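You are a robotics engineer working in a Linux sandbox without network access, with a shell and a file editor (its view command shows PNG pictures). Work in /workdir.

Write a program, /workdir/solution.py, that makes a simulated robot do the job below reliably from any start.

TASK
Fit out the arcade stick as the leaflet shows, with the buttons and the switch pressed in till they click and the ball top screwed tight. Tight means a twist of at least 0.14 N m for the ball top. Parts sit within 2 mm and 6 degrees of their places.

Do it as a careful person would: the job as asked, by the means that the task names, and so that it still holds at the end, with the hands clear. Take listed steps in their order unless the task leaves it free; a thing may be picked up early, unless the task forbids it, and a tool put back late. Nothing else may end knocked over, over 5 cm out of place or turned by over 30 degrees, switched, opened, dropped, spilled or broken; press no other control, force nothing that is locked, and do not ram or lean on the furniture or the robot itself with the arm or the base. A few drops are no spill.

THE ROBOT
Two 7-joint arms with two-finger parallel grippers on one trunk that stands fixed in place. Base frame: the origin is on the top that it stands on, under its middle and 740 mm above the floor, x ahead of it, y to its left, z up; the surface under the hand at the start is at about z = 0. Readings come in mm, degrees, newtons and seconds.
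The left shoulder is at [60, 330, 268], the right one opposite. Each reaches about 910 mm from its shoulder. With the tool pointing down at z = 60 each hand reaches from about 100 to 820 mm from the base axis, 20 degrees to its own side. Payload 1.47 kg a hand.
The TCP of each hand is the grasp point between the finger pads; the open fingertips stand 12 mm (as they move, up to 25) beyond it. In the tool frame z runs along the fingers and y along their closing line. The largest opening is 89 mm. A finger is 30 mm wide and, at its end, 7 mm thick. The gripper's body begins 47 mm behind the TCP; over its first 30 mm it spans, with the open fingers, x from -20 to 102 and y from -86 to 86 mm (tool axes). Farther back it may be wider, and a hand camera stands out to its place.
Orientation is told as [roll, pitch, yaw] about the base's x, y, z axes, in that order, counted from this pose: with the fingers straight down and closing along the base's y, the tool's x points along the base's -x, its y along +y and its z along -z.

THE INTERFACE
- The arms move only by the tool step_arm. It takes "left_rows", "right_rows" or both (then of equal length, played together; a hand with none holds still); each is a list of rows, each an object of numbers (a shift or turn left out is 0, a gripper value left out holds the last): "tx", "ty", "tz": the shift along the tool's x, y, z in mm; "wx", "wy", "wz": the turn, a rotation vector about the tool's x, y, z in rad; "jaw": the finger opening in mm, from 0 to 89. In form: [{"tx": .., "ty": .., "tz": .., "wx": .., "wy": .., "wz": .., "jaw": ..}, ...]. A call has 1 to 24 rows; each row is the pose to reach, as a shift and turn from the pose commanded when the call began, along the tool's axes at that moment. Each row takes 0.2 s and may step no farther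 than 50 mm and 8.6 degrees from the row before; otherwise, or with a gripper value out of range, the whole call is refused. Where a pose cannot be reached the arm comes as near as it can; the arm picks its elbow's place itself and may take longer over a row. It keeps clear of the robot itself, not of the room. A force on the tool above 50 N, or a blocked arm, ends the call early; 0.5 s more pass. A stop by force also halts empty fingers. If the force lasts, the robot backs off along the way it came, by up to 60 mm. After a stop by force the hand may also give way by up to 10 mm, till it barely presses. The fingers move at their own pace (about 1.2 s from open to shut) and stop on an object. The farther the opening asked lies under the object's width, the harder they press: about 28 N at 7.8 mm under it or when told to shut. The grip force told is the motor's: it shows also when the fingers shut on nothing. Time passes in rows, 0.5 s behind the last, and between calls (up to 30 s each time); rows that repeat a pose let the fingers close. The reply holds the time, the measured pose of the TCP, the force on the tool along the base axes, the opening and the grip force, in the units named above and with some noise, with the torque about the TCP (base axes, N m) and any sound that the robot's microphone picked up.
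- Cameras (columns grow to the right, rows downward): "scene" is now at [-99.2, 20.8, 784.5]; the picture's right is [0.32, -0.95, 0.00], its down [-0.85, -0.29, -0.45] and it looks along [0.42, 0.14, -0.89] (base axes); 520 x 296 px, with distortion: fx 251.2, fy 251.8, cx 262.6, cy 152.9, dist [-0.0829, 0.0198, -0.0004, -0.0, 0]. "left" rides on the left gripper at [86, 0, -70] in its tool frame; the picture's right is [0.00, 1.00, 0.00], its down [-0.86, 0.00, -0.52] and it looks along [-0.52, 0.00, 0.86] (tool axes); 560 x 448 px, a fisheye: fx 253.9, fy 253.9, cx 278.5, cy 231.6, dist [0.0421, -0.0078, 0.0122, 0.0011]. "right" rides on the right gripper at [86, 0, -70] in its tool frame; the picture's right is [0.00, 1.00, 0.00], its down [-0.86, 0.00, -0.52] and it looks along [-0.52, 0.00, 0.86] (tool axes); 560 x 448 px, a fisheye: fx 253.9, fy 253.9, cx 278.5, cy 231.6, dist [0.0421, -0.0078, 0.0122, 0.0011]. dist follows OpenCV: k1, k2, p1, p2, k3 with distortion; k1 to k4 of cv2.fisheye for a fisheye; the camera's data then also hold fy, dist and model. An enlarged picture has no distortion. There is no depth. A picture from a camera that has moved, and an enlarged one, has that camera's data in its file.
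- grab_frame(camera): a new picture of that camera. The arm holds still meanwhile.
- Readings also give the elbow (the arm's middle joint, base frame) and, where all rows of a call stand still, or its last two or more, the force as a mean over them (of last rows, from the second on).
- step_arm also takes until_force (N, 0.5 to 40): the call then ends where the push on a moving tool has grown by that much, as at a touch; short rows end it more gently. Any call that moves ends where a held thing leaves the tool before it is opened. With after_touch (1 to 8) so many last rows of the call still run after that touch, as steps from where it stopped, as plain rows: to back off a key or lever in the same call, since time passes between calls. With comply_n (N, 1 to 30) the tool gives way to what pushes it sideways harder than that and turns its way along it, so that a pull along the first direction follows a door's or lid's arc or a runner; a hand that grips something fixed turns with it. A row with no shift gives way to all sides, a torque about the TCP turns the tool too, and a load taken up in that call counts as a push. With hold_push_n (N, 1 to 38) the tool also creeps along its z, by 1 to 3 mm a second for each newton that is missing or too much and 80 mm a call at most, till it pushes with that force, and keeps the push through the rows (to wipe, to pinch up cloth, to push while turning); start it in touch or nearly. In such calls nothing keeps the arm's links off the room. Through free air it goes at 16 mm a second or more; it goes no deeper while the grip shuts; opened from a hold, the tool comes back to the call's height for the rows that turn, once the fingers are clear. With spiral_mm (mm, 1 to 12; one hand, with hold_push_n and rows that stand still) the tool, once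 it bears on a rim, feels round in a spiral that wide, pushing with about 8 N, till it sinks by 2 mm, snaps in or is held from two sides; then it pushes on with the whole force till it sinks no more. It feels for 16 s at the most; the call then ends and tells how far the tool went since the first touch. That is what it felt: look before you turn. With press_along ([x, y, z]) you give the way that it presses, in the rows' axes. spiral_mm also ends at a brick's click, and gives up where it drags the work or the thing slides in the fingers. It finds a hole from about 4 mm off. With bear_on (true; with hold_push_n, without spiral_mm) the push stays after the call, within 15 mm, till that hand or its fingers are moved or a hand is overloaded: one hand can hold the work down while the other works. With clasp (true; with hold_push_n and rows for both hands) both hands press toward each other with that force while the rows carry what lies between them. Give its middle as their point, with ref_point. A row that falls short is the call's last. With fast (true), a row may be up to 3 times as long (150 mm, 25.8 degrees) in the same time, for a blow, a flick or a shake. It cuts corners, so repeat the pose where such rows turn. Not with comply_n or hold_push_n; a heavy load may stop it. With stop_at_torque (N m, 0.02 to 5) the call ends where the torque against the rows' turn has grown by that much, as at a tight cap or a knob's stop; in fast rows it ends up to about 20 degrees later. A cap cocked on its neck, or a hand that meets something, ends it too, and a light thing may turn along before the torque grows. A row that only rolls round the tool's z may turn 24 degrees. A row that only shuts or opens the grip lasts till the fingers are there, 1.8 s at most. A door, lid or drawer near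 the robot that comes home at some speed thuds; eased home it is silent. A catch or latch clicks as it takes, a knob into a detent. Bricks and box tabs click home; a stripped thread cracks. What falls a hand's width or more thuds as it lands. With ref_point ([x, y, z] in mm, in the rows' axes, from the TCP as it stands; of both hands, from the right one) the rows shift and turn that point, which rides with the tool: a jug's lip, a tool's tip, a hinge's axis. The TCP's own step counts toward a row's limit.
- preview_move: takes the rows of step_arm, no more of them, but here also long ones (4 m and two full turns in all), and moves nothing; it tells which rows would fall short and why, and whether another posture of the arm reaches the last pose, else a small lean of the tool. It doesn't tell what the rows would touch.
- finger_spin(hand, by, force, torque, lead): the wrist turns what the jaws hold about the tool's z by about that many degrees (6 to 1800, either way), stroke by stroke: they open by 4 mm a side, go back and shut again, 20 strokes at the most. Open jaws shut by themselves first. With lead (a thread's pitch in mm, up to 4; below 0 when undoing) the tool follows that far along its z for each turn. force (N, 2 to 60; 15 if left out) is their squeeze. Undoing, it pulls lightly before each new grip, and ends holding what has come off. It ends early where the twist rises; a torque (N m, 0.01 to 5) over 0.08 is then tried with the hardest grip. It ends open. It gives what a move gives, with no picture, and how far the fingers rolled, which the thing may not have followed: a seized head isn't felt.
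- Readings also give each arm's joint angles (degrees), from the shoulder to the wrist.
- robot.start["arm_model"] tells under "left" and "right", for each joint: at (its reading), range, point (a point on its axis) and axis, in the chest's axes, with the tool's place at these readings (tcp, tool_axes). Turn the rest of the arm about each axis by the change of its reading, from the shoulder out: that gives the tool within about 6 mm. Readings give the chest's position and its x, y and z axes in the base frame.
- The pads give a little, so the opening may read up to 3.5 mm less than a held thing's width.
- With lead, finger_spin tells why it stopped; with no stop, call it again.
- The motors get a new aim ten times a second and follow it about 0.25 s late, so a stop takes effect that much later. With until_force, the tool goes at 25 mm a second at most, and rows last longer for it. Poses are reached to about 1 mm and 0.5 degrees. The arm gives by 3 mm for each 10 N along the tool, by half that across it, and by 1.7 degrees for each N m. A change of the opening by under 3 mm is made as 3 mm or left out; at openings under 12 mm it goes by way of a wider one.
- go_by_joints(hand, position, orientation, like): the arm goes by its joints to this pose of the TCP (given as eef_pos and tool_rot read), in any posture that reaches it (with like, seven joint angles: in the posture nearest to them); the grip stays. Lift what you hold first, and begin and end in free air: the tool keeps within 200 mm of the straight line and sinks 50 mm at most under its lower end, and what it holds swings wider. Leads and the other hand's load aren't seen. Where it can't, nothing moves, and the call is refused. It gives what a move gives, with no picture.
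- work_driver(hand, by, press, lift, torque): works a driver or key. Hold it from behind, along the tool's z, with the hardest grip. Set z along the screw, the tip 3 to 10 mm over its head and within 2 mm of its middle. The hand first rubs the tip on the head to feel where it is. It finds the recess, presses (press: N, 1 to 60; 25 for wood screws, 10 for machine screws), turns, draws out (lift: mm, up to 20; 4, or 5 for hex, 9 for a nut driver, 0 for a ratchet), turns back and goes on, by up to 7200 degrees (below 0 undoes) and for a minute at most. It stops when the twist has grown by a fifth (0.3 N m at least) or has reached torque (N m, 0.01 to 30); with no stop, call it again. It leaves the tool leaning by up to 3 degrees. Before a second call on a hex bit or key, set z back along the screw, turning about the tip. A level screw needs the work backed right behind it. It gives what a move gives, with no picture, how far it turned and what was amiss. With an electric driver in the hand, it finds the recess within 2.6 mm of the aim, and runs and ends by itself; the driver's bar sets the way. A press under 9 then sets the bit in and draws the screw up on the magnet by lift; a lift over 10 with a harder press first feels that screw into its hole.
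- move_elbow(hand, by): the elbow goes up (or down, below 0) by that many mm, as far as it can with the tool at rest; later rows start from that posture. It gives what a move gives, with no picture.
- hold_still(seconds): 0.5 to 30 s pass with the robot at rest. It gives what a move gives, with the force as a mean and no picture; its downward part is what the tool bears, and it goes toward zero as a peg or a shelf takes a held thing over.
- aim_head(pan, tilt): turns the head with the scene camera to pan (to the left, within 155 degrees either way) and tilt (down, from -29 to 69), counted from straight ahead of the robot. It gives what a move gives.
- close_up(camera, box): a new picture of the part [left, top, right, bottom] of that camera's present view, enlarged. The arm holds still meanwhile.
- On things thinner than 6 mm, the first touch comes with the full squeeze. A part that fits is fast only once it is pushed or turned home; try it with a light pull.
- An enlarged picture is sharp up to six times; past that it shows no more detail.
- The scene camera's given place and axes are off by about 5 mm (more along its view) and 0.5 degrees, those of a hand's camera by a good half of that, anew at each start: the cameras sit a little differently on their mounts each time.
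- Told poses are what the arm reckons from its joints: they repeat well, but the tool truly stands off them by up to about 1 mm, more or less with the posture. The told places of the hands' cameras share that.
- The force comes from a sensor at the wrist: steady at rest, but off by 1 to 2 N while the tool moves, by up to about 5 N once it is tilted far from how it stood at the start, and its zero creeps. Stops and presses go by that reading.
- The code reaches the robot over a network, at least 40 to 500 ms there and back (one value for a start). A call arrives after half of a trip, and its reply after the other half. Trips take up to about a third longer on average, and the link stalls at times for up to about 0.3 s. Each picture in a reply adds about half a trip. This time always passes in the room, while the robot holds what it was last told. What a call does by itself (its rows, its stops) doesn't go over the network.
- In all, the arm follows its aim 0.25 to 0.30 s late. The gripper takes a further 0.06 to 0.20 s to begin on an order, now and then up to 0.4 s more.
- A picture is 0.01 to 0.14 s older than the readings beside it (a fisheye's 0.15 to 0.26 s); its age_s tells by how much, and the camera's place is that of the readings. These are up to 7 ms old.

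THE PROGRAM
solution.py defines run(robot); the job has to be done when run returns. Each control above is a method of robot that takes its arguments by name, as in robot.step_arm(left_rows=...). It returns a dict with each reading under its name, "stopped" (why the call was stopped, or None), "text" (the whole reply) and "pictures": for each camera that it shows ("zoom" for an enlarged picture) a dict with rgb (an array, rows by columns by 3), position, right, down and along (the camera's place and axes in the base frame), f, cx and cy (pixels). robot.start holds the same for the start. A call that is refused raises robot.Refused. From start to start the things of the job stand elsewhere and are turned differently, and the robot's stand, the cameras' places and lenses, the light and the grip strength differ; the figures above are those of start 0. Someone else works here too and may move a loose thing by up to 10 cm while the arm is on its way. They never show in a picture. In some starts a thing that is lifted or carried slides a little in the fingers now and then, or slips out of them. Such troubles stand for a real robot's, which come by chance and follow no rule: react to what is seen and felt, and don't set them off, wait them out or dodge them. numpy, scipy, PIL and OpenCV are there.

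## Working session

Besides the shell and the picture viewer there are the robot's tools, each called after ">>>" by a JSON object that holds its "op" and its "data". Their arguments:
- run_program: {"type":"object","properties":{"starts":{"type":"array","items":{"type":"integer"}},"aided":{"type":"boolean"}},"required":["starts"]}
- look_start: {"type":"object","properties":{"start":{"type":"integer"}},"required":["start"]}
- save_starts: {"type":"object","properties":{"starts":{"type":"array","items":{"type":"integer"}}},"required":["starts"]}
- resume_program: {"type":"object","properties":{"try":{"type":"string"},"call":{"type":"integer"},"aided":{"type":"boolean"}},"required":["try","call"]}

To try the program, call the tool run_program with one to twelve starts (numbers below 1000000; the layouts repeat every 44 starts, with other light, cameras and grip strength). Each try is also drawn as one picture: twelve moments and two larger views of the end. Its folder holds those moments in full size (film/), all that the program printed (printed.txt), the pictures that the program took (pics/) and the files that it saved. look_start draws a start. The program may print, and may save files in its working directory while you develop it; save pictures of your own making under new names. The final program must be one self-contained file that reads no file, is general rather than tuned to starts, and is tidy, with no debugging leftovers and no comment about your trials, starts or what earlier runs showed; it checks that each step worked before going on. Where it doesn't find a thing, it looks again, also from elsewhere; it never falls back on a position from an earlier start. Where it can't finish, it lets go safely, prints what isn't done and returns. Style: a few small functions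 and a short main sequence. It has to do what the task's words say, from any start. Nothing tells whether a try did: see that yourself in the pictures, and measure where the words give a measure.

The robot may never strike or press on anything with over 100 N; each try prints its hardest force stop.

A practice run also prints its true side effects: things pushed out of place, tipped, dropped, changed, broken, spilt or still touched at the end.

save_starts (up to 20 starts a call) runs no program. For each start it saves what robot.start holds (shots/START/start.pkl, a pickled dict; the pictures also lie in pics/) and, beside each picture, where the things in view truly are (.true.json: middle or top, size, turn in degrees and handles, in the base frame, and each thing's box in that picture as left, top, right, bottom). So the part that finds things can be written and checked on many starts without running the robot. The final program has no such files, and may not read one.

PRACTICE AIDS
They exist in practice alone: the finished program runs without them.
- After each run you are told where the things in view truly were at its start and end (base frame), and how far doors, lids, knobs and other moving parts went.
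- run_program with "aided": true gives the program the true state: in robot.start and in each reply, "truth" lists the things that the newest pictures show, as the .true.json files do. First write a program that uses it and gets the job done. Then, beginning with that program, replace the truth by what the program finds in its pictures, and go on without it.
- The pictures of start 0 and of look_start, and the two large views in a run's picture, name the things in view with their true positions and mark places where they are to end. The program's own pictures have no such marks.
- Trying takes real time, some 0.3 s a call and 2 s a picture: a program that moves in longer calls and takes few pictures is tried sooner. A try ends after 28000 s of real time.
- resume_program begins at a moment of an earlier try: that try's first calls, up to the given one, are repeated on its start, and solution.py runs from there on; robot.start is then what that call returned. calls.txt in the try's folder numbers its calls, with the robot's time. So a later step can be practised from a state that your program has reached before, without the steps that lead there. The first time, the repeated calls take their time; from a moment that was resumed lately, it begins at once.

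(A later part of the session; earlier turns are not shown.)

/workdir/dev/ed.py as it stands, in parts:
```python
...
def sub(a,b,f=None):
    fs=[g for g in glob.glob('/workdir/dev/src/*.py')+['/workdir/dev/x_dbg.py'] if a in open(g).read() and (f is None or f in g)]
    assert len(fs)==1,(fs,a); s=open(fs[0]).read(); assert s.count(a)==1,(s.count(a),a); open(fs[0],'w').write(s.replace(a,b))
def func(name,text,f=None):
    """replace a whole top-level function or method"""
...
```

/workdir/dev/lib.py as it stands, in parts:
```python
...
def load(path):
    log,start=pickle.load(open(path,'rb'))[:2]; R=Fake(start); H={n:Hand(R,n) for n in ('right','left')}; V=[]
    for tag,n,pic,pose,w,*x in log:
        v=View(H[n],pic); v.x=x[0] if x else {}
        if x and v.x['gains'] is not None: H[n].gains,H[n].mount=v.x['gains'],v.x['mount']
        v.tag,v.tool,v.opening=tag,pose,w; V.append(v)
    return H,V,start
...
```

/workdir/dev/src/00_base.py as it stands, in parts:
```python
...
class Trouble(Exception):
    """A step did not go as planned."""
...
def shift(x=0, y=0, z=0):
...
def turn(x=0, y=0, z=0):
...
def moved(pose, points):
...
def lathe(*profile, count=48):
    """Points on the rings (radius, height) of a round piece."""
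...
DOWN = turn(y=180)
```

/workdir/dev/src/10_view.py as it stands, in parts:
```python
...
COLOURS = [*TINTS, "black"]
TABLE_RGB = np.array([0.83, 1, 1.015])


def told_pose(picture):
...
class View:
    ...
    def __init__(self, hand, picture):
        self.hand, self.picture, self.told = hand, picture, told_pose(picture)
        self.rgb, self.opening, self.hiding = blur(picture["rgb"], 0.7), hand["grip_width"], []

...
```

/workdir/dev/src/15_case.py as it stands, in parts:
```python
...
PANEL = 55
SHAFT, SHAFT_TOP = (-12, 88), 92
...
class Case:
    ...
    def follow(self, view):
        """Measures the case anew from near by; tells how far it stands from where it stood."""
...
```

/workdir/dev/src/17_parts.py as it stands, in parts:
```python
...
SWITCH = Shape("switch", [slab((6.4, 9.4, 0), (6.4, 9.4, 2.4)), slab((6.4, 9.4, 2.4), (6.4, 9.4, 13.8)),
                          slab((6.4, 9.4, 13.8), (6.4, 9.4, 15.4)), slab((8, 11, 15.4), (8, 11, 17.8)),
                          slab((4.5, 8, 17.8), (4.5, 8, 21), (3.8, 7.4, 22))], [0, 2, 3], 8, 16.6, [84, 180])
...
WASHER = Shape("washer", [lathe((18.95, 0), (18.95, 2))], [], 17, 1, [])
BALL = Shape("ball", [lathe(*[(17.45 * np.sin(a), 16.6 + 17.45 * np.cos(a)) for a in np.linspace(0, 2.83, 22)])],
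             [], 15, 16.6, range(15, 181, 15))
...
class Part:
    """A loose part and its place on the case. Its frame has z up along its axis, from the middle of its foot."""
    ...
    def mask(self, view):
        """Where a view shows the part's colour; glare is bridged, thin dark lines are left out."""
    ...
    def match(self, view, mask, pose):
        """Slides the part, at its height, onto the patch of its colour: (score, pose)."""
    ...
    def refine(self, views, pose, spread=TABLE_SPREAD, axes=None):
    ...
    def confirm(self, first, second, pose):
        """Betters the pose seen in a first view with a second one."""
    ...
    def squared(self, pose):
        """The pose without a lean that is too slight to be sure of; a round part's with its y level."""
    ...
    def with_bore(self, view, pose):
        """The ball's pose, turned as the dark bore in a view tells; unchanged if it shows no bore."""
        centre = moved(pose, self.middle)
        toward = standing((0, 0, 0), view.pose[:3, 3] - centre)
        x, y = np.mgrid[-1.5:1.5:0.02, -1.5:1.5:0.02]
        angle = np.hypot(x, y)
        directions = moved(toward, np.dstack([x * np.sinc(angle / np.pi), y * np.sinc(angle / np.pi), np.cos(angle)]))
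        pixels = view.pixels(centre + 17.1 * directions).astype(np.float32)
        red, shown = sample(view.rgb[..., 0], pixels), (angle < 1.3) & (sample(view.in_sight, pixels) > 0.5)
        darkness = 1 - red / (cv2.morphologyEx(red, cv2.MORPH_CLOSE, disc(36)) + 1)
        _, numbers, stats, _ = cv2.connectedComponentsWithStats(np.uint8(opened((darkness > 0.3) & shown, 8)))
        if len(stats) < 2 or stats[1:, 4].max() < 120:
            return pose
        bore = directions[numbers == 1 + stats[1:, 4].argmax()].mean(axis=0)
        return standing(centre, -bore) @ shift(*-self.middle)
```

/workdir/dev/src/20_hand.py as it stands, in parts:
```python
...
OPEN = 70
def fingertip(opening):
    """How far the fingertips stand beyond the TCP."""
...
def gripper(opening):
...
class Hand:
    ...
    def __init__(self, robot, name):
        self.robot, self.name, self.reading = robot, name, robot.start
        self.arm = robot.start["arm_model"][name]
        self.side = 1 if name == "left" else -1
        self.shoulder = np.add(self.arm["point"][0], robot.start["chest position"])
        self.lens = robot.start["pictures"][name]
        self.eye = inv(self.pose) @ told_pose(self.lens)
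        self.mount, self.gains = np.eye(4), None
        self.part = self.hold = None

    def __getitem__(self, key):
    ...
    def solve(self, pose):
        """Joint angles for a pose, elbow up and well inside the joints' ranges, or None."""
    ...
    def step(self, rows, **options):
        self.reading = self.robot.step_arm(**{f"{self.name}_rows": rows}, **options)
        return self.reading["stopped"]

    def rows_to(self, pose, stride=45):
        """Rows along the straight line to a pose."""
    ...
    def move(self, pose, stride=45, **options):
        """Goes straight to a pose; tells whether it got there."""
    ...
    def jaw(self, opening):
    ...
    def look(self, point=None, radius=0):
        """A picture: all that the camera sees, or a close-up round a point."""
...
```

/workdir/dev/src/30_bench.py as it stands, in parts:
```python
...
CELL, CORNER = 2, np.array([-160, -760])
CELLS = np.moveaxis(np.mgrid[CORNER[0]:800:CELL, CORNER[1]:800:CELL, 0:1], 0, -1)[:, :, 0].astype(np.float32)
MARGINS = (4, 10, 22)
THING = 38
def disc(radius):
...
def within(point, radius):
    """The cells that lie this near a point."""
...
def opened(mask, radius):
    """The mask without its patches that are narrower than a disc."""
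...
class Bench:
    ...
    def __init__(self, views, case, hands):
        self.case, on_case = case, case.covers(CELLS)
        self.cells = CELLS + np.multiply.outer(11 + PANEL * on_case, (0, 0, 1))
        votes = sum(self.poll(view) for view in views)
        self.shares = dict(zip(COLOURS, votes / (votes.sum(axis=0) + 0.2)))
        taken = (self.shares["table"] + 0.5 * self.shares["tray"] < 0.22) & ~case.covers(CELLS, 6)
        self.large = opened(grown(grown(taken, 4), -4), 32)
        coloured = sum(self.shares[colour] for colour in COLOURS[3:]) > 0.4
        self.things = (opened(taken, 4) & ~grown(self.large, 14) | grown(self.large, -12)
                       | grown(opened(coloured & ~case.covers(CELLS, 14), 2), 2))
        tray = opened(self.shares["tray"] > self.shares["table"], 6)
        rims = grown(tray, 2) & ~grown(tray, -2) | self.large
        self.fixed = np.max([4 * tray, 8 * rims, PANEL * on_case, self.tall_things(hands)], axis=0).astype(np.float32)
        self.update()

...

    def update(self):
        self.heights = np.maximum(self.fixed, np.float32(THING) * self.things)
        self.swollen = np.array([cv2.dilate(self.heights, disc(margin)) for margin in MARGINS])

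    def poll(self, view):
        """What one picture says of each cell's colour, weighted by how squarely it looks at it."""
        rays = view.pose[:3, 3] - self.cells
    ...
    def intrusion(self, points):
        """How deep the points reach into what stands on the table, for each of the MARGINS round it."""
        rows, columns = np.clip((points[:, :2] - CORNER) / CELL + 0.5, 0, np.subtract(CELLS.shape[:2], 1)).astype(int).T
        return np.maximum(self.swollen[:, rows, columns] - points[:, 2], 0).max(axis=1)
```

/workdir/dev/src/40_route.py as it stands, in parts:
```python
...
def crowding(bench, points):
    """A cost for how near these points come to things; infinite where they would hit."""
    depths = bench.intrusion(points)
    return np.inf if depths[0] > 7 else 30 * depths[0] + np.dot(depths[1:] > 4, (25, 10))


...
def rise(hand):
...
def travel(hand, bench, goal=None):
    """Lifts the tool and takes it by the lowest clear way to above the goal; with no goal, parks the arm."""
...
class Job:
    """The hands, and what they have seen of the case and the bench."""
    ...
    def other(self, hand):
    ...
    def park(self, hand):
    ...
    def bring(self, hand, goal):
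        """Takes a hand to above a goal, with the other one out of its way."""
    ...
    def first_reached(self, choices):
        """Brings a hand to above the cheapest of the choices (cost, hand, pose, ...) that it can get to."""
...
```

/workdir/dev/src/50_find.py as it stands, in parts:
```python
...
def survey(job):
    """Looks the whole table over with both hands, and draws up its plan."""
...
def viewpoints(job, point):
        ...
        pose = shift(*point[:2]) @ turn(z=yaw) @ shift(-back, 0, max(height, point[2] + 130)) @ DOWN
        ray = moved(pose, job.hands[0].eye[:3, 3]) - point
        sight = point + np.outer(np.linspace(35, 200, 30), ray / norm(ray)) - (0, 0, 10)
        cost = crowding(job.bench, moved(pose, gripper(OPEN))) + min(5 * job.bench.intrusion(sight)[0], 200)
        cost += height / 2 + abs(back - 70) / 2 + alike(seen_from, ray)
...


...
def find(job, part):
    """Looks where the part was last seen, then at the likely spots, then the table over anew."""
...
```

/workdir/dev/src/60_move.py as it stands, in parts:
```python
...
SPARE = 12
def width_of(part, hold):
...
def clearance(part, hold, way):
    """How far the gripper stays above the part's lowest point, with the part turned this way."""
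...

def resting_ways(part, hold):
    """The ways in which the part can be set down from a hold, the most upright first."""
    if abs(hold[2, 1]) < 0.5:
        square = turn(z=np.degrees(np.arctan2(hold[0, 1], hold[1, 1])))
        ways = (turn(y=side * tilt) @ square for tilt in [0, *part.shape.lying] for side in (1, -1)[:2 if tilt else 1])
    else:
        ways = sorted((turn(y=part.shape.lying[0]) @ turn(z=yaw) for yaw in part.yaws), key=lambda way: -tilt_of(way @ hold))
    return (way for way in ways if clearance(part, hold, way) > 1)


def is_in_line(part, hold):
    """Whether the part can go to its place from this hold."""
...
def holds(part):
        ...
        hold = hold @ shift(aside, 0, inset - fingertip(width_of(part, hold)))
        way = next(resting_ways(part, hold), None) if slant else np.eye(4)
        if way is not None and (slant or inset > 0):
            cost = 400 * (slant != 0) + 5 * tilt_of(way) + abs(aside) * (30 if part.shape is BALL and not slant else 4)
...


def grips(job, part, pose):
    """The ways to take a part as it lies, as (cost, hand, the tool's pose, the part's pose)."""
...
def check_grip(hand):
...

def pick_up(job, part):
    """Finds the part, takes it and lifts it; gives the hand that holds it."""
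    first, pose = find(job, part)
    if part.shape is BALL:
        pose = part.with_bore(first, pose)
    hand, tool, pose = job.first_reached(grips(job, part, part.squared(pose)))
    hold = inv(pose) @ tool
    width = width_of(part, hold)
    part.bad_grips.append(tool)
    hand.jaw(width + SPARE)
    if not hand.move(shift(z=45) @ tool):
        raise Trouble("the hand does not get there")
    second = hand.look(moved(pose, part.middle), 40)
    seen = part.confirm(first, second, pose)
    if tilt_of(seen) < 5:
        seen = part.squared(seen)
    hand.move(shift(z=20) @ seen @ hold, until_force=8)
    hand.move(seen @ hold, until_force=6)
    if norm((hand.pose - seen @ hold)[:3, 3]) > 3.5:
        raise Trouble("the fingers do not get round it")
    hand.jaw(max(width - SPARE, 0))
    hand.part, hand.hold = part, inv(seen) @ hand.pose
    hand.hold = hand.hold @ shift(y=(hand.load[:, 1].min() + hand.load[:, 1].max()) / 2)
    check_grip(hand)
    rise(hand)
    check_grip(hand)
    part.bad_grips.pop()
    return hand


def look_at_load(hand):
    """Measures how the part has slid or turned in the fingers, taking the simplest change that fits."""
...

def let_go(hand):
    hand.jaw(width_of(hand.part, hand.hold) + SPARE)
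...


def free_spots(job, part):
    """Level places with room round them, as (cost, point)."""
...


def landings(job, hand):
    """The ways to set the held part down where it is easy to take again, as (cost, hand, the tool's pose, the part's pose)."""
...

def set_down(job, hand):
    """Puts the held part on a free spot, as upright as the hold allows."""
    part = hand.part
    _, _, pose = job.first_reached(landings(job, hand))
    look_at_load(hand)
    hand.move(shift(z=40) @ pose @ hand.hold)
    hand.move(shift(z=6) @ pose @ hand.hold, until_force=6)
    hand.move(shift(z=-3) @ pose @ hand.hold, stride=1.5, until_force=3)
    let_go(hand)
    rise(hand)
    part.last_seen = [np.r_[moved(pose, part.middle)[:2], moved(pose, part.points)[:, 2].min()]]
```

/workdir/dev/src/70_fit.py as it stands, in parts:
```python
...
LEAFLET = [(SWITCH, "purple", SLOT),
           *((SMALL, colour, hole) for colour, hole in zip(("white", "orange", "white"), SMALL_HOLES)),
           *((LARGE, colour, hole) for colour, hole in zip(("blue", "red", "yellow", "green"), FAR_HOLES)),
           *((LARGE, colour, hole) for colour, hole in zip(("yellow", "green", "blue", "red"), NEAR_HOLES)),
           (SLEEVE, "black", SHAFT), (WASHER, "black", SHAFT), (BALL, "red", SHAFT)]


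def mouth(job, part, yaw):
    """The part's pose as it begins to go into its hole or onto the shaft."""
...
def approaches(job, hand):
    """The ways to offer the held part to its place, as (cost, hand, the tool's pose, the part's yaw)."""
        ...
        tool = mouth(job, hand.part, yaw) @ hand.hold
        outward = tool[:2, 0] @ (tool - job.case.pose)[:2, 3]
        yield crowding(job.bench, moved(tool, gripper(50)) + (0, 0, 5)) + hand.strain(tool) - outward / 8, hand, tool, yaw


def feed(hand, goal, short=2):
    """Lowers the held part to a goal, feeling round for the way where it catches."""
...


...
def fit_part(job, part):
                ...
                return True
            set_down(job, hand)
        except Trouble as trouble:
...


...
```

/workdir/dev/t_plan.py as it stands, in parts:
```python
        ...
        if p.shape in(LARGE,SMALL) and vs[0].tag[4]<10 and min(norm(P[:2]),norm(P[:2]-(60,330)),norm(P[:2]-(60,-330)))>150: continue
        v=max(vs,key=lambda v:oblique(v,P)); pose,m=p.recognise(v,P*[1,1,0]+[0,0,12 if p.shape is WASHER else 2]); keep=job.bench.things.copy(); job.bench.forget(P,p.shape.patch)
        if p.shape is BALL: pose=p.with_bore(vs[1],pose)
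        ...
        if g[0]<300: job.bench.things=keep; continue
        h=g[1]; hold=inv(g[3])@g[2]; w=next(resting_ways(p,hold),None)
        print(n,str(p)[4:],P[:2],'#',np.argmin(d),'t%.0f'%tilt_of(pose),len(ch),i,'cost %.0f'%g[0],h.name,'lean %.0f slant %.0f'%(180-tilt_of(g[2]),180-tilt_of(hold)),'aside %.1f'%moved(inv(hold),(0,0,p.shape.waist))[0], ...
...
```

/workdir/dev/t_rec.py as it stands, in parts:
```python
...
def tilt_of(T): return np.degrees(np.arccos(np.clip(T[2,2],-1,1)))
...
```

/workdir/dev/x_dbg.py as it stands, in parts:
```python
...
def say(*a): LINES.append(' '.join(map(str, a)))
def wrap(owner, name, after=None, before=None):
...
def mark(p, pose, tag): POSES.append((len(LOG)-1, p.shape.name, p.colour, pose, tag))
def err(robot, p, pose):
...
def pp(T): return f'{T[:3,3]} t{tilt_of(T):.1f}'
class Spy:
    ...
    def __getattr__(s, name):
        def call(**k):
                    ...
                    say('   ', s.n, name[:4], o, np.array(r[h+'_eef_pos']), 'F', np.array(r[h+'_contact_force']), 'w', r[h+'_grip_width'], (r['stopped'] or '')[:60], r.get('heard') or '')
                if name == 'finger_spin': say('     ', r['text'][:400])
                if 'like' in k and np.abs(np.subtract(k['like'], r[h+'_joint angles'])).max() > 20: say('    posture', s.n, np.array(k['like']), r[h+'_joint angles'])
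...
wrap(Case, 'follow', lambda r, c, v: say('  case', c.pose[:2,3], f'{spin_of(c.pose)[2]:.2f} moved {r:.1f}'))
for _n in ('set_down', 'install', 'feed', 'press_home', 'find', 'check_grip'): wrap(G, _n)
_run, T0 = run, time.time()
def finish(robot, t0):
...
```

```bash
cd /workdir; python - <<'E'
import pickle
s=pickle.load(open('/workdir/shots/0/start.pkl','rb')); print(s['arm_model']['left']['range'])
import sys; sys.path.insert(0,'/workdir/dev')
from ed import *
# camera place
sub('''        self.hand, self.picture, self.told = hand, picture, told_pose(picture)
''','''        self.hand, self.picture, self.told = hand, picture, camera_pose(hand.pose, picture)
''')
func('told_pose','''
def camera_pose(tool, picture):
    """The camera's axes as the picture tells them; its place is reckoned from the tool's, so that the two agree."""
    pose = shift(*moved(tool, CAMERA))
    pose[:3, :3] = np.transpose([picture[key] for key in ("right", "down", "along")])
    return pose
''')
sub('''TABLE_RGB = np.array([0.83, 1, 1.015])
''','''TABLE_RGB = np.array([0.83, 1, 1.015])
CAMERA = (86, 0, -70)
''')
sub('inv(self.pose) @ told_pose(self.lens)','inv(self.pose) @ camera_pose(self.pose, self.lens)')
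sub('moved(pose, job.hands[0].eye[:3, 3])','moved(pose, CAMERA)')
# clicks
sub('''        self.part = self.hold = None
''','''        self.part, self.hold, self.clicked = None, None, False
''')
sub('''        return self.reading["stopped"]

''','''        self.clicked |= "snap" in str(self.reading.get("heard"))
        return self.reading["stopped"]

''')
# room-only map for routes
sub('''        self.fixed = np.max([4 * tray, 8 * rims, PANEL * on_case, self.tall_things(hands)], axis=0).astype(np.float32)
''','''        self.fixed = np.max([4 * tray, 8 * rims, PANEL * on_case, self.tall_things()], axis=0).astype(np.float32)
        mast = 150 * within((0, 0), 52) + 450 * (CELLS[..., 0] < 0) * (abs(CELLS[..., 1]) < 35)
        self.robot = np.float32(mast + sum(260 * within(hand.shoulder, 60) for hand in hands))
''')
func('tall_things','''
    def tall_things(self):
        """The heights of the leaflets that lean behind the case, the wall and the stick's shaft."""
        x = CELLS[..., 0]
        leaflets = self.large & (x > self.case.pose[0, 3] + 150)
        depth = x - np.maximum.accumulate(np.where(leaflets, CORNER[0], x))
        return np.max([leaflets * np.minimum(2.8 * depth + 11, 275),
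                       1000 * (x > x[opened(self.shares["table"] > 0.5, 20)].max()),
                       SHAFT_TOP * within(moved(self.case.pose, (*SHAFT, 0)), 8)], axis=0)
''')
func('update','''
    def update(self):
        room = np.maximum(self.fixed, np.float32(THING) * self.things)
        self.heights = np.maximum(room, self.robot)
        self.swollen = np.array([cv2.dilate(room, disc(4)), *(cv2.dilate(self.heights, disc(margin)) for margin in MARGINS)])
''')
sub('''"""How deep the points reach into what stands on the table, for each of the MARGINS round it."""''','''"""How deep the points reach into the room's things; then into these or the robot, for each of the MARGINS."""''')
sub('''    depths = bench.intrusion(points)
''','''    depths = bench.intrusion(points)[1:]
''')
sub('job.bench.intrusion(sight)[0]','job.bench.intrusion(sight)[1]')
func('resting_ways','''
def resting_ways(part, hold):
    """The ways in which the part can be set down from a hold, the most upright first."""
    yaw = -np.degrees(np.arctan2(hold[1, 2], hold[0, 2]))
    ways = (turn(y=tilt) @ turn(z=90 * round(yaw / 90) if part.shape is SWITCH else yaw) for tilt in [0, *part.shape.lying])
    return (way for way in ways if clearance(part, hold, way) > 1 or part.shape is WASHER)
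''')
sub('''        way = next(resting_ways(part, hold), None) if slant else np.eye(4)
        if way is not None and (slant or inset > 0):''','''        way = next(resting_ways(part, hold), None)
        if way is not None and (inset > 0 if slant == 0 else part.shape is not WASHER):''')
func('pick_up','''
def pick_up(job, part):
    """Finds the part, takes it and lifts it; gives the hand that holds it."""
    first, pose = find(job, part)
    hand, tool, pose = job.first_reached(grips(job, part, part.squared(part.with_bore(first, pose))))
    hold = inv(pose) @ tool
    width = width_of(part, hold)
    part.bad_grips.append(tool)
    hand.jaw(width + SPARE)
    if not hand.move(shift(z=45) @ tool):
        raise Trouble("the hand does not get there")
    second = hand.look(moved(pose, part.middle), 40)
    seen = part.confirm(first, second, pose)
    if tilt_of(seen) < 5:
        seen = part.squared(seen)
    hand.move(shift(z=20) @ seen @ hold, until_force=8)
    hand.move(seen @ hold, until_force=6)
    if norm((hand.pose - seen @ hold)[:3, 3]) > (5 if part.shape is WASHER else 3):
        raise Trouble("the fingers do not get round it")
    hand.jaw(max(width - SPARE, 0))
    hand.part, hand.hold = part, inv(part.with_bore(second, seen)) @ hand.pose
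    hand.hold = hand.hold @ shift(y=(hand.load[:, 1].min() + hand.load[:, 1].max()) / 2)
    check_grip(hand)
    rise(hand)
    check_grip(hand)
    part.bad_grips.pop()
    return hand
''')
sub('''        """The ball's pose, turned as the dark bore in a view tells; unchanged if it shows no bore."""
''','''        """A ball's pose, turned as the dark bore in a view tells; the very same pose if it shows no bore."""
        if self.shape is not BALL:
            return pose
''')
sub('''def let_go(hand):''','''def show_ball(job, hand):
    """Holds the ball out for the other hand's camera, to see which way its bore points."""
    def facing(arm, aside, height):
        return shift(330, arm.side * aside, height) @ turn(z=90 * arm.side) @ turn(y=90) @ DOWN

    ball, looker = hand.part, job.other(hand)
    job.bring(hand, facing(hand, 60, 380))
    travel(looker, job.bench, facing(looker, 90, 330))
    looker.jaw(OPEN)
    check_grip(hand)
    expected = hand.pose @ inv(hand.hold)
    view = looker.look(moved(expected, ball.middle), 36)
    pose, _ = ball.refine([view], ball.match(view, ball.mask(view), expected)[1])
    turned = ball.with_bore(view, pose)
    if turned is pose:
        raise Trouble("its bore is not to be seen")
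    if turned[:3, 2] @ pose[:3, 2] < np.cos(np.radians(8)):
        hand.hold = inv(turned) @ pose @ hand.hold


def let_go(hand):''')
func('free_spots','''
def free_spots(job, part, way):
    """Level places with room round them, as (cost, point)."""
    room = CELL * cv2.distanceTransform(np.uint8(job.bench.heights == 0), cv2.DIST_L2, 3)
    for spot, free in zip(CELLS[::12, ::12].reshape(-1, 3), room[::12, ::12].ravel()):
        if free > 30 and spot[0] > 130 and abs(spot[1]) < 480:
            yield 2 * max(0, 70 - free), spot
    if part.shape is SWITCH or tilt_of(way) < 5 and part.colour != "white" and part.shape not in (BALL, WASHER):
        yield from ((100, spot) for spot in moved(job.case.pose, [(-55, 45, PANEL), (50, 50, PANEL)]))
'''.replace("part.shape not in (BALL, WASHER)",'part.shape.name not in ("ball", "washer")'))
sub('free_spots(job, part):','free_spots(job, part, way):')
func('set_down','''
def set_down(job, hand):
    """Puts the held part on a free spot, as upright as the hold allows."""
    part = hand.part
    _, tool, pose = job.first_reached(landings(job, hand))
    check_grip(hand)
    hand.move(shift(z=40) @ tool)
    if hand.move(shift(z=6) @ tool, until_force=5):
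        hand.move(shift(z=-8) @ tool, stride=1, until_force=2.5)
    if hand.pose[2, 3] > tool[2, 3] + 12:
        raise Trouble("something is in the way")
    let_go(hand)
    rise(hand)
    part.last_seen = [np.r_[moved(pose, part.middle)[:2], moved(pose, part.points)[:, 2].min()]]
''')
s=open('/workdir/dev/src/70_fit.py').read()
s=s[:s.index('def feed(')]+'''def feed(hand, goal):
    """Lowers the held part to a goal, feeling round for the way where it catches."""
    for _ in range(3):
        hand.move(goal, stride=3, until_force=5)
        if hand.pose[2, 3] < goal[2, 3] + 2:
            return
        hand.step([{}] * 3, hold_push_n=8, spiral_mm=4)
        goal = shift(z=goal[2, 3] - hand.pose[2, 3]) @ hand.pose
    raise Trouble("it does not go in")


def touch_down(hand, point, opening):
    """Feels for the top of a part with the fingertips; gives how far over the point it lies."""
    x, y, _ = hand.pose[:3, 0]
    touch = shift(*point) @ turn(z=np.degrees(np.arctan2(-y, -x))) @ shift(z=fingertip(opening)) @ DOWN
    hand.move(shift(z=max(20, hand.pose[2, 3] - touch[2, 3] + 12)) @ touch)
    hand.jaw(opening)
    hand.move(shift(z=-4) @ touch, stride=3, until_force=4)
    return hand.pose[2, 3] - touch[2, 3]


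def click_in(job, hand, seat):
    """Puts a button or the switch into its opening, and presses it till it clicks."""
    part, tool, hand.clicked = hand.part, seat @ hand.hold, False
    tips = moved(tool, gripper(round(hand["grip_width"])))[:, 2].min() - PANEL
    feed(hand, shift(z=(3 if part.shape is SWITCH else 9.5) - tips) @ tool)
    let_go(hand)
    if touch_down(hand, moved(seat, (0, 0, 8)), 0) > 5:
        raise Trouble("it stands too high to be pressed in")
    for force in (18, 25, 33):
        if not hand.clicked:
            hand.step([{}] * 6, hold_push_n=force)
    if not hand.clicked:
        raise Trouble("it does not click in")
    del job.case.openings[part.place]


def slip_on_sleeve(job, hand, seat):
    feed(hand, shift(z=-38) @ seat @ hand.hold)
    let_go(hand)


def slip_on_washer(job, hand, seat):
    """Lowers the washer gently, as it would tip in the fingers: where it catches, it is offered a little aside."""
    tool = seat @ hand.hold
    for aside in [(0, 0, 0), *lathe((1, 0), (1.8, 0), count=7)[[0, 3, 6, 2, 5, 1, 4, 7, 10, 13, 9, 12, 8, 11]]]:
        hand.move(shift(*aside) @ shift(z=-5) @ tool, until_force=5)
        if hand.move(shift(*aside) @ shift(z=-14) @ tool, stride=0.7, until_force=2):
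            break
    else:
        raise Trouble("it does not go over the sleeve")
    hand.move(shift(z=-18) @ hand.pose, stride=2, until_force=3)
    let_go(hand)
    if touch_down(hand, (*seat[:2, 3], PANEL + 2), 22) > 2:
        raise Trouble("it does not lie on the panel")
    del job.case.openings[SHAFT]


def screw_on(job, hand, seat):
    """Starts the ball on its thread, tries it with a light pull, and turns it till it is tight."""
    hand.move(shift(z=-6) @ seat @ hand.hold, stride=1, until_force=3)
    hand.step([{}] * 3, hold_push_n=6, spiral_mm=2)
    hand.step([{"wz": np.radians(angle)} for angle in range(20, 161, 20)], hold_push_n=5)
    start = hand.pose
    hand.move(shift(z=5) @ start, stride=0.7, until_force=9)
    if hand.pose[2, 3] > start[2, 3] + 4:
        raise Trouble("its thread does not take")
    hand.part = None
    for _ in range(8):
        hand.reading = hand.robot.finger_spin(hand=hand.name, by=1800, force=25, torque=TIGHT, lead=1)
        if hand.reading["stopped"]:
            break
    if "torque" not in str(hand.reading["stopped"]):
        raise Trouble("it does not get tight")


def install(job, hand):
    """Takes the held part to its place and fits it there."""
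    part = hand.part
    _, _, yaw = job.first_reached(approaches(job, hand))
    look_at_load(hand)
    if job.case.follow(hand.look()) > 10 or not is_in_line(part, hand.hold):
        raise Trouble("things have shifted")
    seat = mouth(job, part, yaw)
    hand.move(shift(z=6) @ seat @ hand.hold)
    check_grip(hand)
    part.last_seen = [np.r_[seat[:2, 3], PANEL]]
    {"sleeve": slip_on_sleeve, "washer": slip_on_washer, "ball": screw_on}.get(part.shape.name, click_in)(job, hand, seat)
    rise(hand)


def fit_part(job, part):
    """Brings one part to its place, setting it down and taking it anew as often as that needs."""
    for _ in range(8):
        try:
            hand = pick_up(job, part)
            if part.shape is BALL and is_in_line(part, hand.hold):
                show_ball(job, hand)
            if is_in_line(part, hand.hold):
                install(job, hand)
                return True
            set_down(job, hand)
        except Trouble as trouble:
            print(f"{part}: {trouble}")
            recover(job)
    return False


def recover(job):
    """Lifts the hands clear and puts down what they still hold."""
    for hand in job.hands:
        if hand.part:
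            try:
                check_grip(hand)
                set_down(job, hand)
            except Trouble:
                let_go(hand)
        rise(hand)


def run(robot):
    job, parts = Job(robot), [Part(*entry) for entry in LEAFLET]
    try:
        survey(job)
        while parts and fit_part(job, parts[0]):
            parts.pop(0)
        for hand in job.hands:
            job.park(hand)
    except Trouble as trouble:
        print(trouble)
    print("Not done: " + ", ".join(map(str, parts)) if parts else "The stick is fitted out.")
'''
s=s.replace('''(BALL, "red", SHAFT)]
''','''(BALL, "red", SHAFT)]
TIGHT = 0.2  # N m
''')
open('/workdir/dev/src/70_fit.py','w').write(s)
sub("say('     ', r['text'][:400])","say('     ', r['text'].split('head pan')[-1].replace('\\n', ' ')[:400])")
sub("'feed', 'press_home', 'find'","'feed', 'find'")
sub("_run, T0 = run","""wrap(G, 'show_ball', lambda r, j, h: say('  shown', h.robot.n, pp(h.hold)))
wrap(Part, 'with_bore', lambda r, p, v, q: p.shape is BALL and (say('  bore', None if r is q else '%.1f off' % np.degrees(np.arccos(min(1, r[:3,2]@q[:3,2]))), 'tilt %.0f' % tilt_of(r), err(v.hand.robot, p, r)), mark(p, r, 'bore')))
wrap(G, 'touch_down', lambda r, *a: say('  touch %.1f' % r))
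wrap(Hand, 'move', lambda r, h, pose, *a, **k: r or h.reading['stopped'] or say('  ! short', h.robot.n, h.name, pose[:3,3], h.pose[:3,3]))
_run, T0 = run""")
E
sed -i 's/        v.tag,v.tool,v.opening=tag,pose,w; V.append(v)/        v.tag,v.tool,v.opening,v.told=tag,pose,w,camera_pose(pose,pic); V.append(v)/' dev/lib.py
grep -n "def travel" -A22 dev/src/40_route.py; python dev/t_plan.py 2>&1 | tail -40
```

```text
[[-175.0, 175.0], [-116.0, 118.0], [-175.0, 175.0], [-3.0, 181.0], [-175.0, 175.0], [-95.0, 178.0], [-175.0, 175.0]]
37:def travel(hand, bench, goal=None):
38-    """Lifts the tool and takes it by the lowest clear way to above the goal; with no goal, parks the arm."""
39-    def above(pose, height):
40-        out = pose[:2, 3] - hand.shoulder[:2]
41-        inward = out * (np.clip(norm(out), 300, 800 - 0.6 * height) / norm(out) - 1)
42-        return hand.solve(shift(*inward) @ raised(pose, height))
43-
44-    rise(hand)
45-    start, goal = hand.pose, None if goal is None else raised(goal)
46-    ends = [[start]] if goal is None else [[goal], [start], [start, goal]]
47-    detours = ([above(pose, height) for pose in poses] for height in (230, 360) for poses in ends)
48-    for route in itertools.chain([[]], detours, [[hand.solve(hand.outward(20, 350, 400))]]):
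49-        stops = [hand["joint angles"], *route, PARKED if goal is None else hand.solve(goal)]
50-        if all(stop is not None for stop in stops) and all(leg_is_clear(hand, bench, *leg) for leg in zip(stops, stops[1:])):
51-            try:
52-                for joints in route:
53-                    hand.swing(joints)
54-                return hand.swing(stops[-1], goal)
55-            except Trouble:
56-                continue
57-    raise Trouble("there is no clear way")
58-
59-
Traceback (most recent call last):
  File "/workdir/dev/t_plan.py", line 14, in <module>
    t=time.time(); ch=sorted((g for g in grips(job,p,p.squared(pose)) if g[0]<np.inf),key=lambda g:g[0]); i,g=next(((i,g) for i,g in enumerate(ch) if reaches(g[1],job.bench,g[2])),(None,None))
                      ~~~~~~^^^^^^^^^^^^^^^^^^^^^^^^^^^^^^^^^^^^^^^^^^^^^^^^^^^^^^^^^^^^^^^^^^^^^^^^^^^^
  File "/workdir/dev/t_plan.py", line 14, in <genexpr>
    t=time.time(); ch=sorted((g for g in grips(job,p,p.squared(pose)) if g[0]<np.inf),key=lambda g:g[0]); i,g=next(((i,g) for i,g in enumerate(ch) if reaches(g[1],job.bench,g[2])),(None,None))
                                         ~~~~~^^^^^^^^^^^^^^^^^^^^^^^
  File "<string>", line 970, in grips
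IndexError: list index out of range
```

```bash
cd /workdir; python - <<'E'
import sys; sys.path.insert(0,'/workdir/dev')
from ed import *
sub('''        outward = tool[:2, 0] @ (tool - job.case.pose)[:2, 3]
''','''        if hand.part.shape is BALL and any(hand.solve(tool @ turn(z=angle)) is None for angle in FIRST_TURN):
            continue
        outward = tool[:2, 0] @ (tool - job.case.pose)[:2, 3]
''')
sub('for angle in range(20, 161, 20)]','for angle in FIRST_TURN]')
sub('''TIGHT = 0.2  # N m
''','''FIRST_TURN = range(20, 201, 20)
TIGHT = 0.2  # N m
''')
E
sed -i 's/keep=job.bench.things.copy();/keep=job.bench.things.copy(); job.looks=[(P,v.pose[:3,3]-P)];/' dev/t_plan.py; python dev/t_plan.py 2>&1 | tail -40
```

```text
4 blue large button [310. 333.] # 1 t77 444 0 cost 445 left lean 22 slant 60 aside 0.0 rest 0
     stage 190 1 [ 152. -112.    0.] [0. 0. 1.] cost 52 0.3s
4 purple switch [  95. -209.] # 0 t82 46 0 cost 470 left lean 47 slant 35 aside -5.5 rest 0
     stage 1024 0 [488. 320.   0.] [0. 0. 1.] cost 5 1.0s
16 black sleeve [244. 166.] # 0 t89 146 0 cost 606 left lean 29 slant 60 aside 9.0 rest 0
     stage 38 0 [340.21  20.07  55.  ] [0. 0. 1.] cost 107 0.2s
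16 purple switch [ 233. -366.] # 0 t83 144 6 cost 892 left lean 8 slant 90 aside -0.0 rest 84
     stage 909 23 [521.47 325.47   6.36] [-0.86 -0.5   0.1 ] cost 358 0.9s
16 red ball [224. 344.] # 0 t131 104 1 cost 694 right lean 26 slant 105 aside 0.0 rest 45
     stage 695 34 [ 416.   -486.38    9.12] [0.   0.87 0.5 ] cost 293 2.5s
17 red large button [80. 43.] # 0 t0 88 0 cost 459 right lean 15 slant 15 aside -6.0 rest 0
     stage 126 0 [392.  80.   0.] [0. 0. 1.] cost 64 0.2s
17 purple switch [100. -93.] # 0 t83 76 0 cost 859 left lean 7 slant 90 aside -5.5 rest 84
     stage 129 0 [295.52  79.92  61.36] [-0.5  -0.86  0.1 ] cost 443 0.1s
10 green large button [122. 251.] # 1 t1 164 0 cost 459 right lean 30 slant 30 aside 0.0 rest 0
     stage 52 1 [440.   8.   0.] [0. 0. 1.] cost 96 0.1s
10 purple switch [420.  68.] # 0 t83 6 0 cost 1014 left lean 7 slant 90 aside 0.0 rest 84
     stage 881 0 [474.94 368.     6.36] [-0.99  0.    0.1 ] cost 328 1.0s
```

```bash
cd /workdir; ls; ls dev dev/src; wc -l dev/src/*.py; cat dev/x_cfg.py; cat dev/build.sh; cat dev/x_dbg.py; cat dev/x_ids.py
```

```text
__pycache__
dev
pics
runs
shots
solution.py
start0
dev:
build.sh
ed.py
geo.py
kin0.py
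lg.sh
lib.py
mont.py
motion0.py
pp.sh
src
t_a.py
t_b.py
t_dims.py
t_log.py
t_map.py
t_plan.py
t_rec.py
t_show.py
t_spots.py
tr.py
x_cfg.py
x_data.py
x_dbg.py
x_dead.py
x_ids.py
x_survey.py

dev/src:
00_base.py
10_view.py
15_case.py
17_parts.py
20_hand.py
30_bench.py
40_route.py
50_find.py
60_move.py
70_fit.py
   63 dev/src/00_base.py
  149 dev/src/10_view.py
   86 dev/src/15_case.py
  160 dev/src/17_parts.py
  177 dev/src/20_hand.py
   98 dev/src/30_bench.py
   88 dev/src/40_route.py
   88 dev/src/50_find.py
  185 dev/src/60_move.py
  159 dev/src/70_fit.py
 1253 total

CFG = {n: [12,13,14] for n in (9,16,1,19)}
BUDGET = 300
#!/bin/bash
# build.sh [extra files]: library + extras -> solution.py
cd /workdir; cat dev/src/*.py "$@" > solution.py; python -m py_compile solution.py && wc -l solution.py


import pickle, time, traceback
LOG, LINES, POSES = [], [], []
np.set_printoptions(precision=1, suppress=True, linewidth=170)
def say(*a): LINES.append(' '.join(map(str, a)))
def wrap(owner, name, after=None, before=None):
    space = owner if isinstance(owner, dict) else None
    f = space[name] if space else getattr(owner, name)
    def g(*a, **k):
        if before: before(*a, **k)
        try: r = f(*a, **k)
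        except Trouble as e:
            say('  !', name, str(e)[:160]); raise
        if after: after(r, *a, **k)
        return r
    if space: space[name] = g
    else: setattr(owner, name, g)
def mark(p, pose, tag): POSES.append((len(LOG)-1, p.shape.name, p.colour, pose, tag))
def err(robot, p, pose):
    m = moved(pose, p.middle); c = [t for t in robot.truth if 'centre' in t]
    if not c: return ''
    t = min(c, key=lambda t: norm(m-t['centre'])); return f"{m-t['centre']} tilt {t.get('tilt', 0)}"
def pp(T): return f'{T[:3,3]} t{tilt_of(T):.1f}'
class Spy:
    def __init__(s, robot): s.r, s.start, s.Refused, s.n, s.truth = robot, robot.start, robot.Refused, 0, []
    def __getattr__(s, name):
        def call(**k):
            s.n += 1
            if s.n > BUDGET: raise KeyboardInterrupt
            r = getattr(s.r, name)(**k)
            s.truth = r.get('truth') or s.truth
            if name in ('step_arm', 'finger_spin', 'go_by_joints'):
                h = k.get('hand') or ('left' if 'left_rows' in k else 'right')
                o = {a: b for a, b in k.items() if a not in ('left_rows', 'right_rows', 'hand', 'position', 'orientation', 'like')}
                if o or r['stopped'] or r.get('heard'):
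                    say('   ', s.n, name[:4], o, np.array(r[h+'_eef_pos']), 'F', np.array(r[h+'_contact_force']), 'w', r[h+'_grip_width'], (r['stopped'] or '')[:60], r.get('heard') or '')
                if name == 'finger_spin': say('     ', r['text'].split('head pan')[-1].replace('\n', ' ')[:400])
                if 'like' in k and np.abs(np.subtract(k['like'], r[h+'_joint angles'])).max() > 20: say('    posture', s.n, np.array(k['like']), r[h+'_joint angles'])
            return r
        return call
G = globals()
def _look(v, h, *a):
    LOG.append((('call', h.robot.n), h.name, v.picture, h.pose, h['grip_width'], dict(mount=h.mount, gains=h.gains, hold=h.hold if h.part else None, part=str(CUR[0]), truth=h.robot.truth, case=JOB[0].case.pose)))
CUR, JOB = [None], [None]
wrap(Hand, 'look', _look)
wrap(Job, '__init__', lambda r, j, *a: JOB.__setitem__(0, j))
wrap(G, 'travel')
_swing = Hand.swing
def swing(h, joints, pose=None):
    try: return _swing(h, joints, pose)
    except Trouble as e:
        say('  ! swing', h.robot.n, h.name, str(e)[:30], np.round(h['joint angles']), '->', np.round(joints), h.forward(joints)[0][:3,3]); raise
Hand.swing = swing
wrap(G, 'fit_part', before=lambda j, p: (CUR.__setitem__(0, p), say(f'== {p} call {j.hands[0].robot.n} t={max(h.reading["t"] for h in j.hands):.0f}')))
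wrap(G, 'survey', lambda r, j: say('survey', j.hands[0].robot.n, pp(j.case.pose)))
wrap(G, 'inspect', lambda r, j, p, s: say('  inspect', r[0].hand.robot.n, r[0].hand.name, s, None if r[1] is None else pp(r[1])))
wrap(Part, 'recognise', lambda r, p, *a: (say('   merit', p, f'{r[1]:.2f}'), mark(p, r[0], 'rec %.2f' % r[1])))
wrap(Part, 'confirm', lambda r, p, a, b, q: (say('  confirm', b.hand.robot.n, pp(r), 'moved', (r-q)[:3,3], 'err', err(b.hand.robot, p, r)), mark(p, r, 'conf')))
wrap(G, 'pick_up', lambda h, j, p: say('  picked', h.robot.n, h.name, 'hold', pp(h.hold), 'lean %.0f' % (180-tilt_of(h.pose)), 'w', h['grip_width']))
_before = [None]
wrap(G, 'look_at_load', lambda r, h: (say('  load', h.robot.n, 'foot moved', (inv(h.hold)-inv(_before[0]))[:3,3], 'turn', spin_of(inv(h.hold)@_before[0]), 'err', err(h.robot, h.part, h.pose@inv(h.hold))), mark(h.part, h.pose@inv(h.hold), 'load')), lambda h: _before.__setitem__(0, h.hold))
wrap(Case, 'follow', lambda r, c, v: say('  case', c.pose[:2,3], f'{spin_of(c.pose)[2]:.2f} moved {r:.1f}'))
for _n in ('set_down', 'install', 'feed', 'find', 'check_grip'): wrap(G, _n)
wrap(G, 'show_ball', lambda r, j, h: say('  shown', h.robot.n, pp(h.hold)))
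wrap(Part, 'with_bore', lambda r, p, v, q: p.shape is BALL and (say('  bore', None if r is q else '%.1f off' % np.degrees(np.arccos(min(1, r[:3,2]@q[:3,2]))), 'tilt %.0f' % tilt_of(r), err(v.hand.robot, p, r)), mark(p, r, 'bore')))
wrap(G, 'touch_down', lambda r, *a: say('  touch %.1f' % r))
wrap(Hand, 'move', lambda r, h, pose, *a, **k: r or h.reading['stopped'] or say('  ! short', h.robot.n, h.name, pose[:3,3], h.pose[:3,3]))
_run, T0 = run, time.time()
def finish(robot, t0):
    say('calls', robot.n, 'cpu %.0f' % (time.process_time()-t0), 'wall %.0f' % (time.time()-T0))
    open('log.txt', 'w').write('\n'.join(LINES)+'\n')
    pickle.dump((LOG, dict(robot.start), POSES), open('views.pkl', 'wb'))
def run(robot):
    robot, t0 = Spy(robot), time.process_time()
    n = IDS.get(round(robot.start['left_eef_pos'][0])+1000*round(robot.start['right_eef_pos'][1]))
    if n in CFG:
        fp = G['fit_part']; keys = [(LEAFLET[i][0].name, LEAFLET[i][2]) for i in CFG[n]]
        G['fit_part'] = lambda j, p: fp(j, p) if (p.shape.name, p.place) in keys else True
    try: _run(robot)
    except KeyboardInterrupt: print('budget')
    except Exception: print(traceback.format_exc()[-1500:])
    finish(robot, t0)

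IDS = {-80629: 0, -262628: 1, -376612: 2, -508538: 3, -117443: 4, -128590: 5, -5578: 6, -172606: 7, 77069: 8, -164634: 9, -302612: 10, -154573: 11, -119630: 12, -206572: 13, -268542: 14, -657610: 15, -436538: 16, -178565: 17, -431539: 18, -269491: 19}
```

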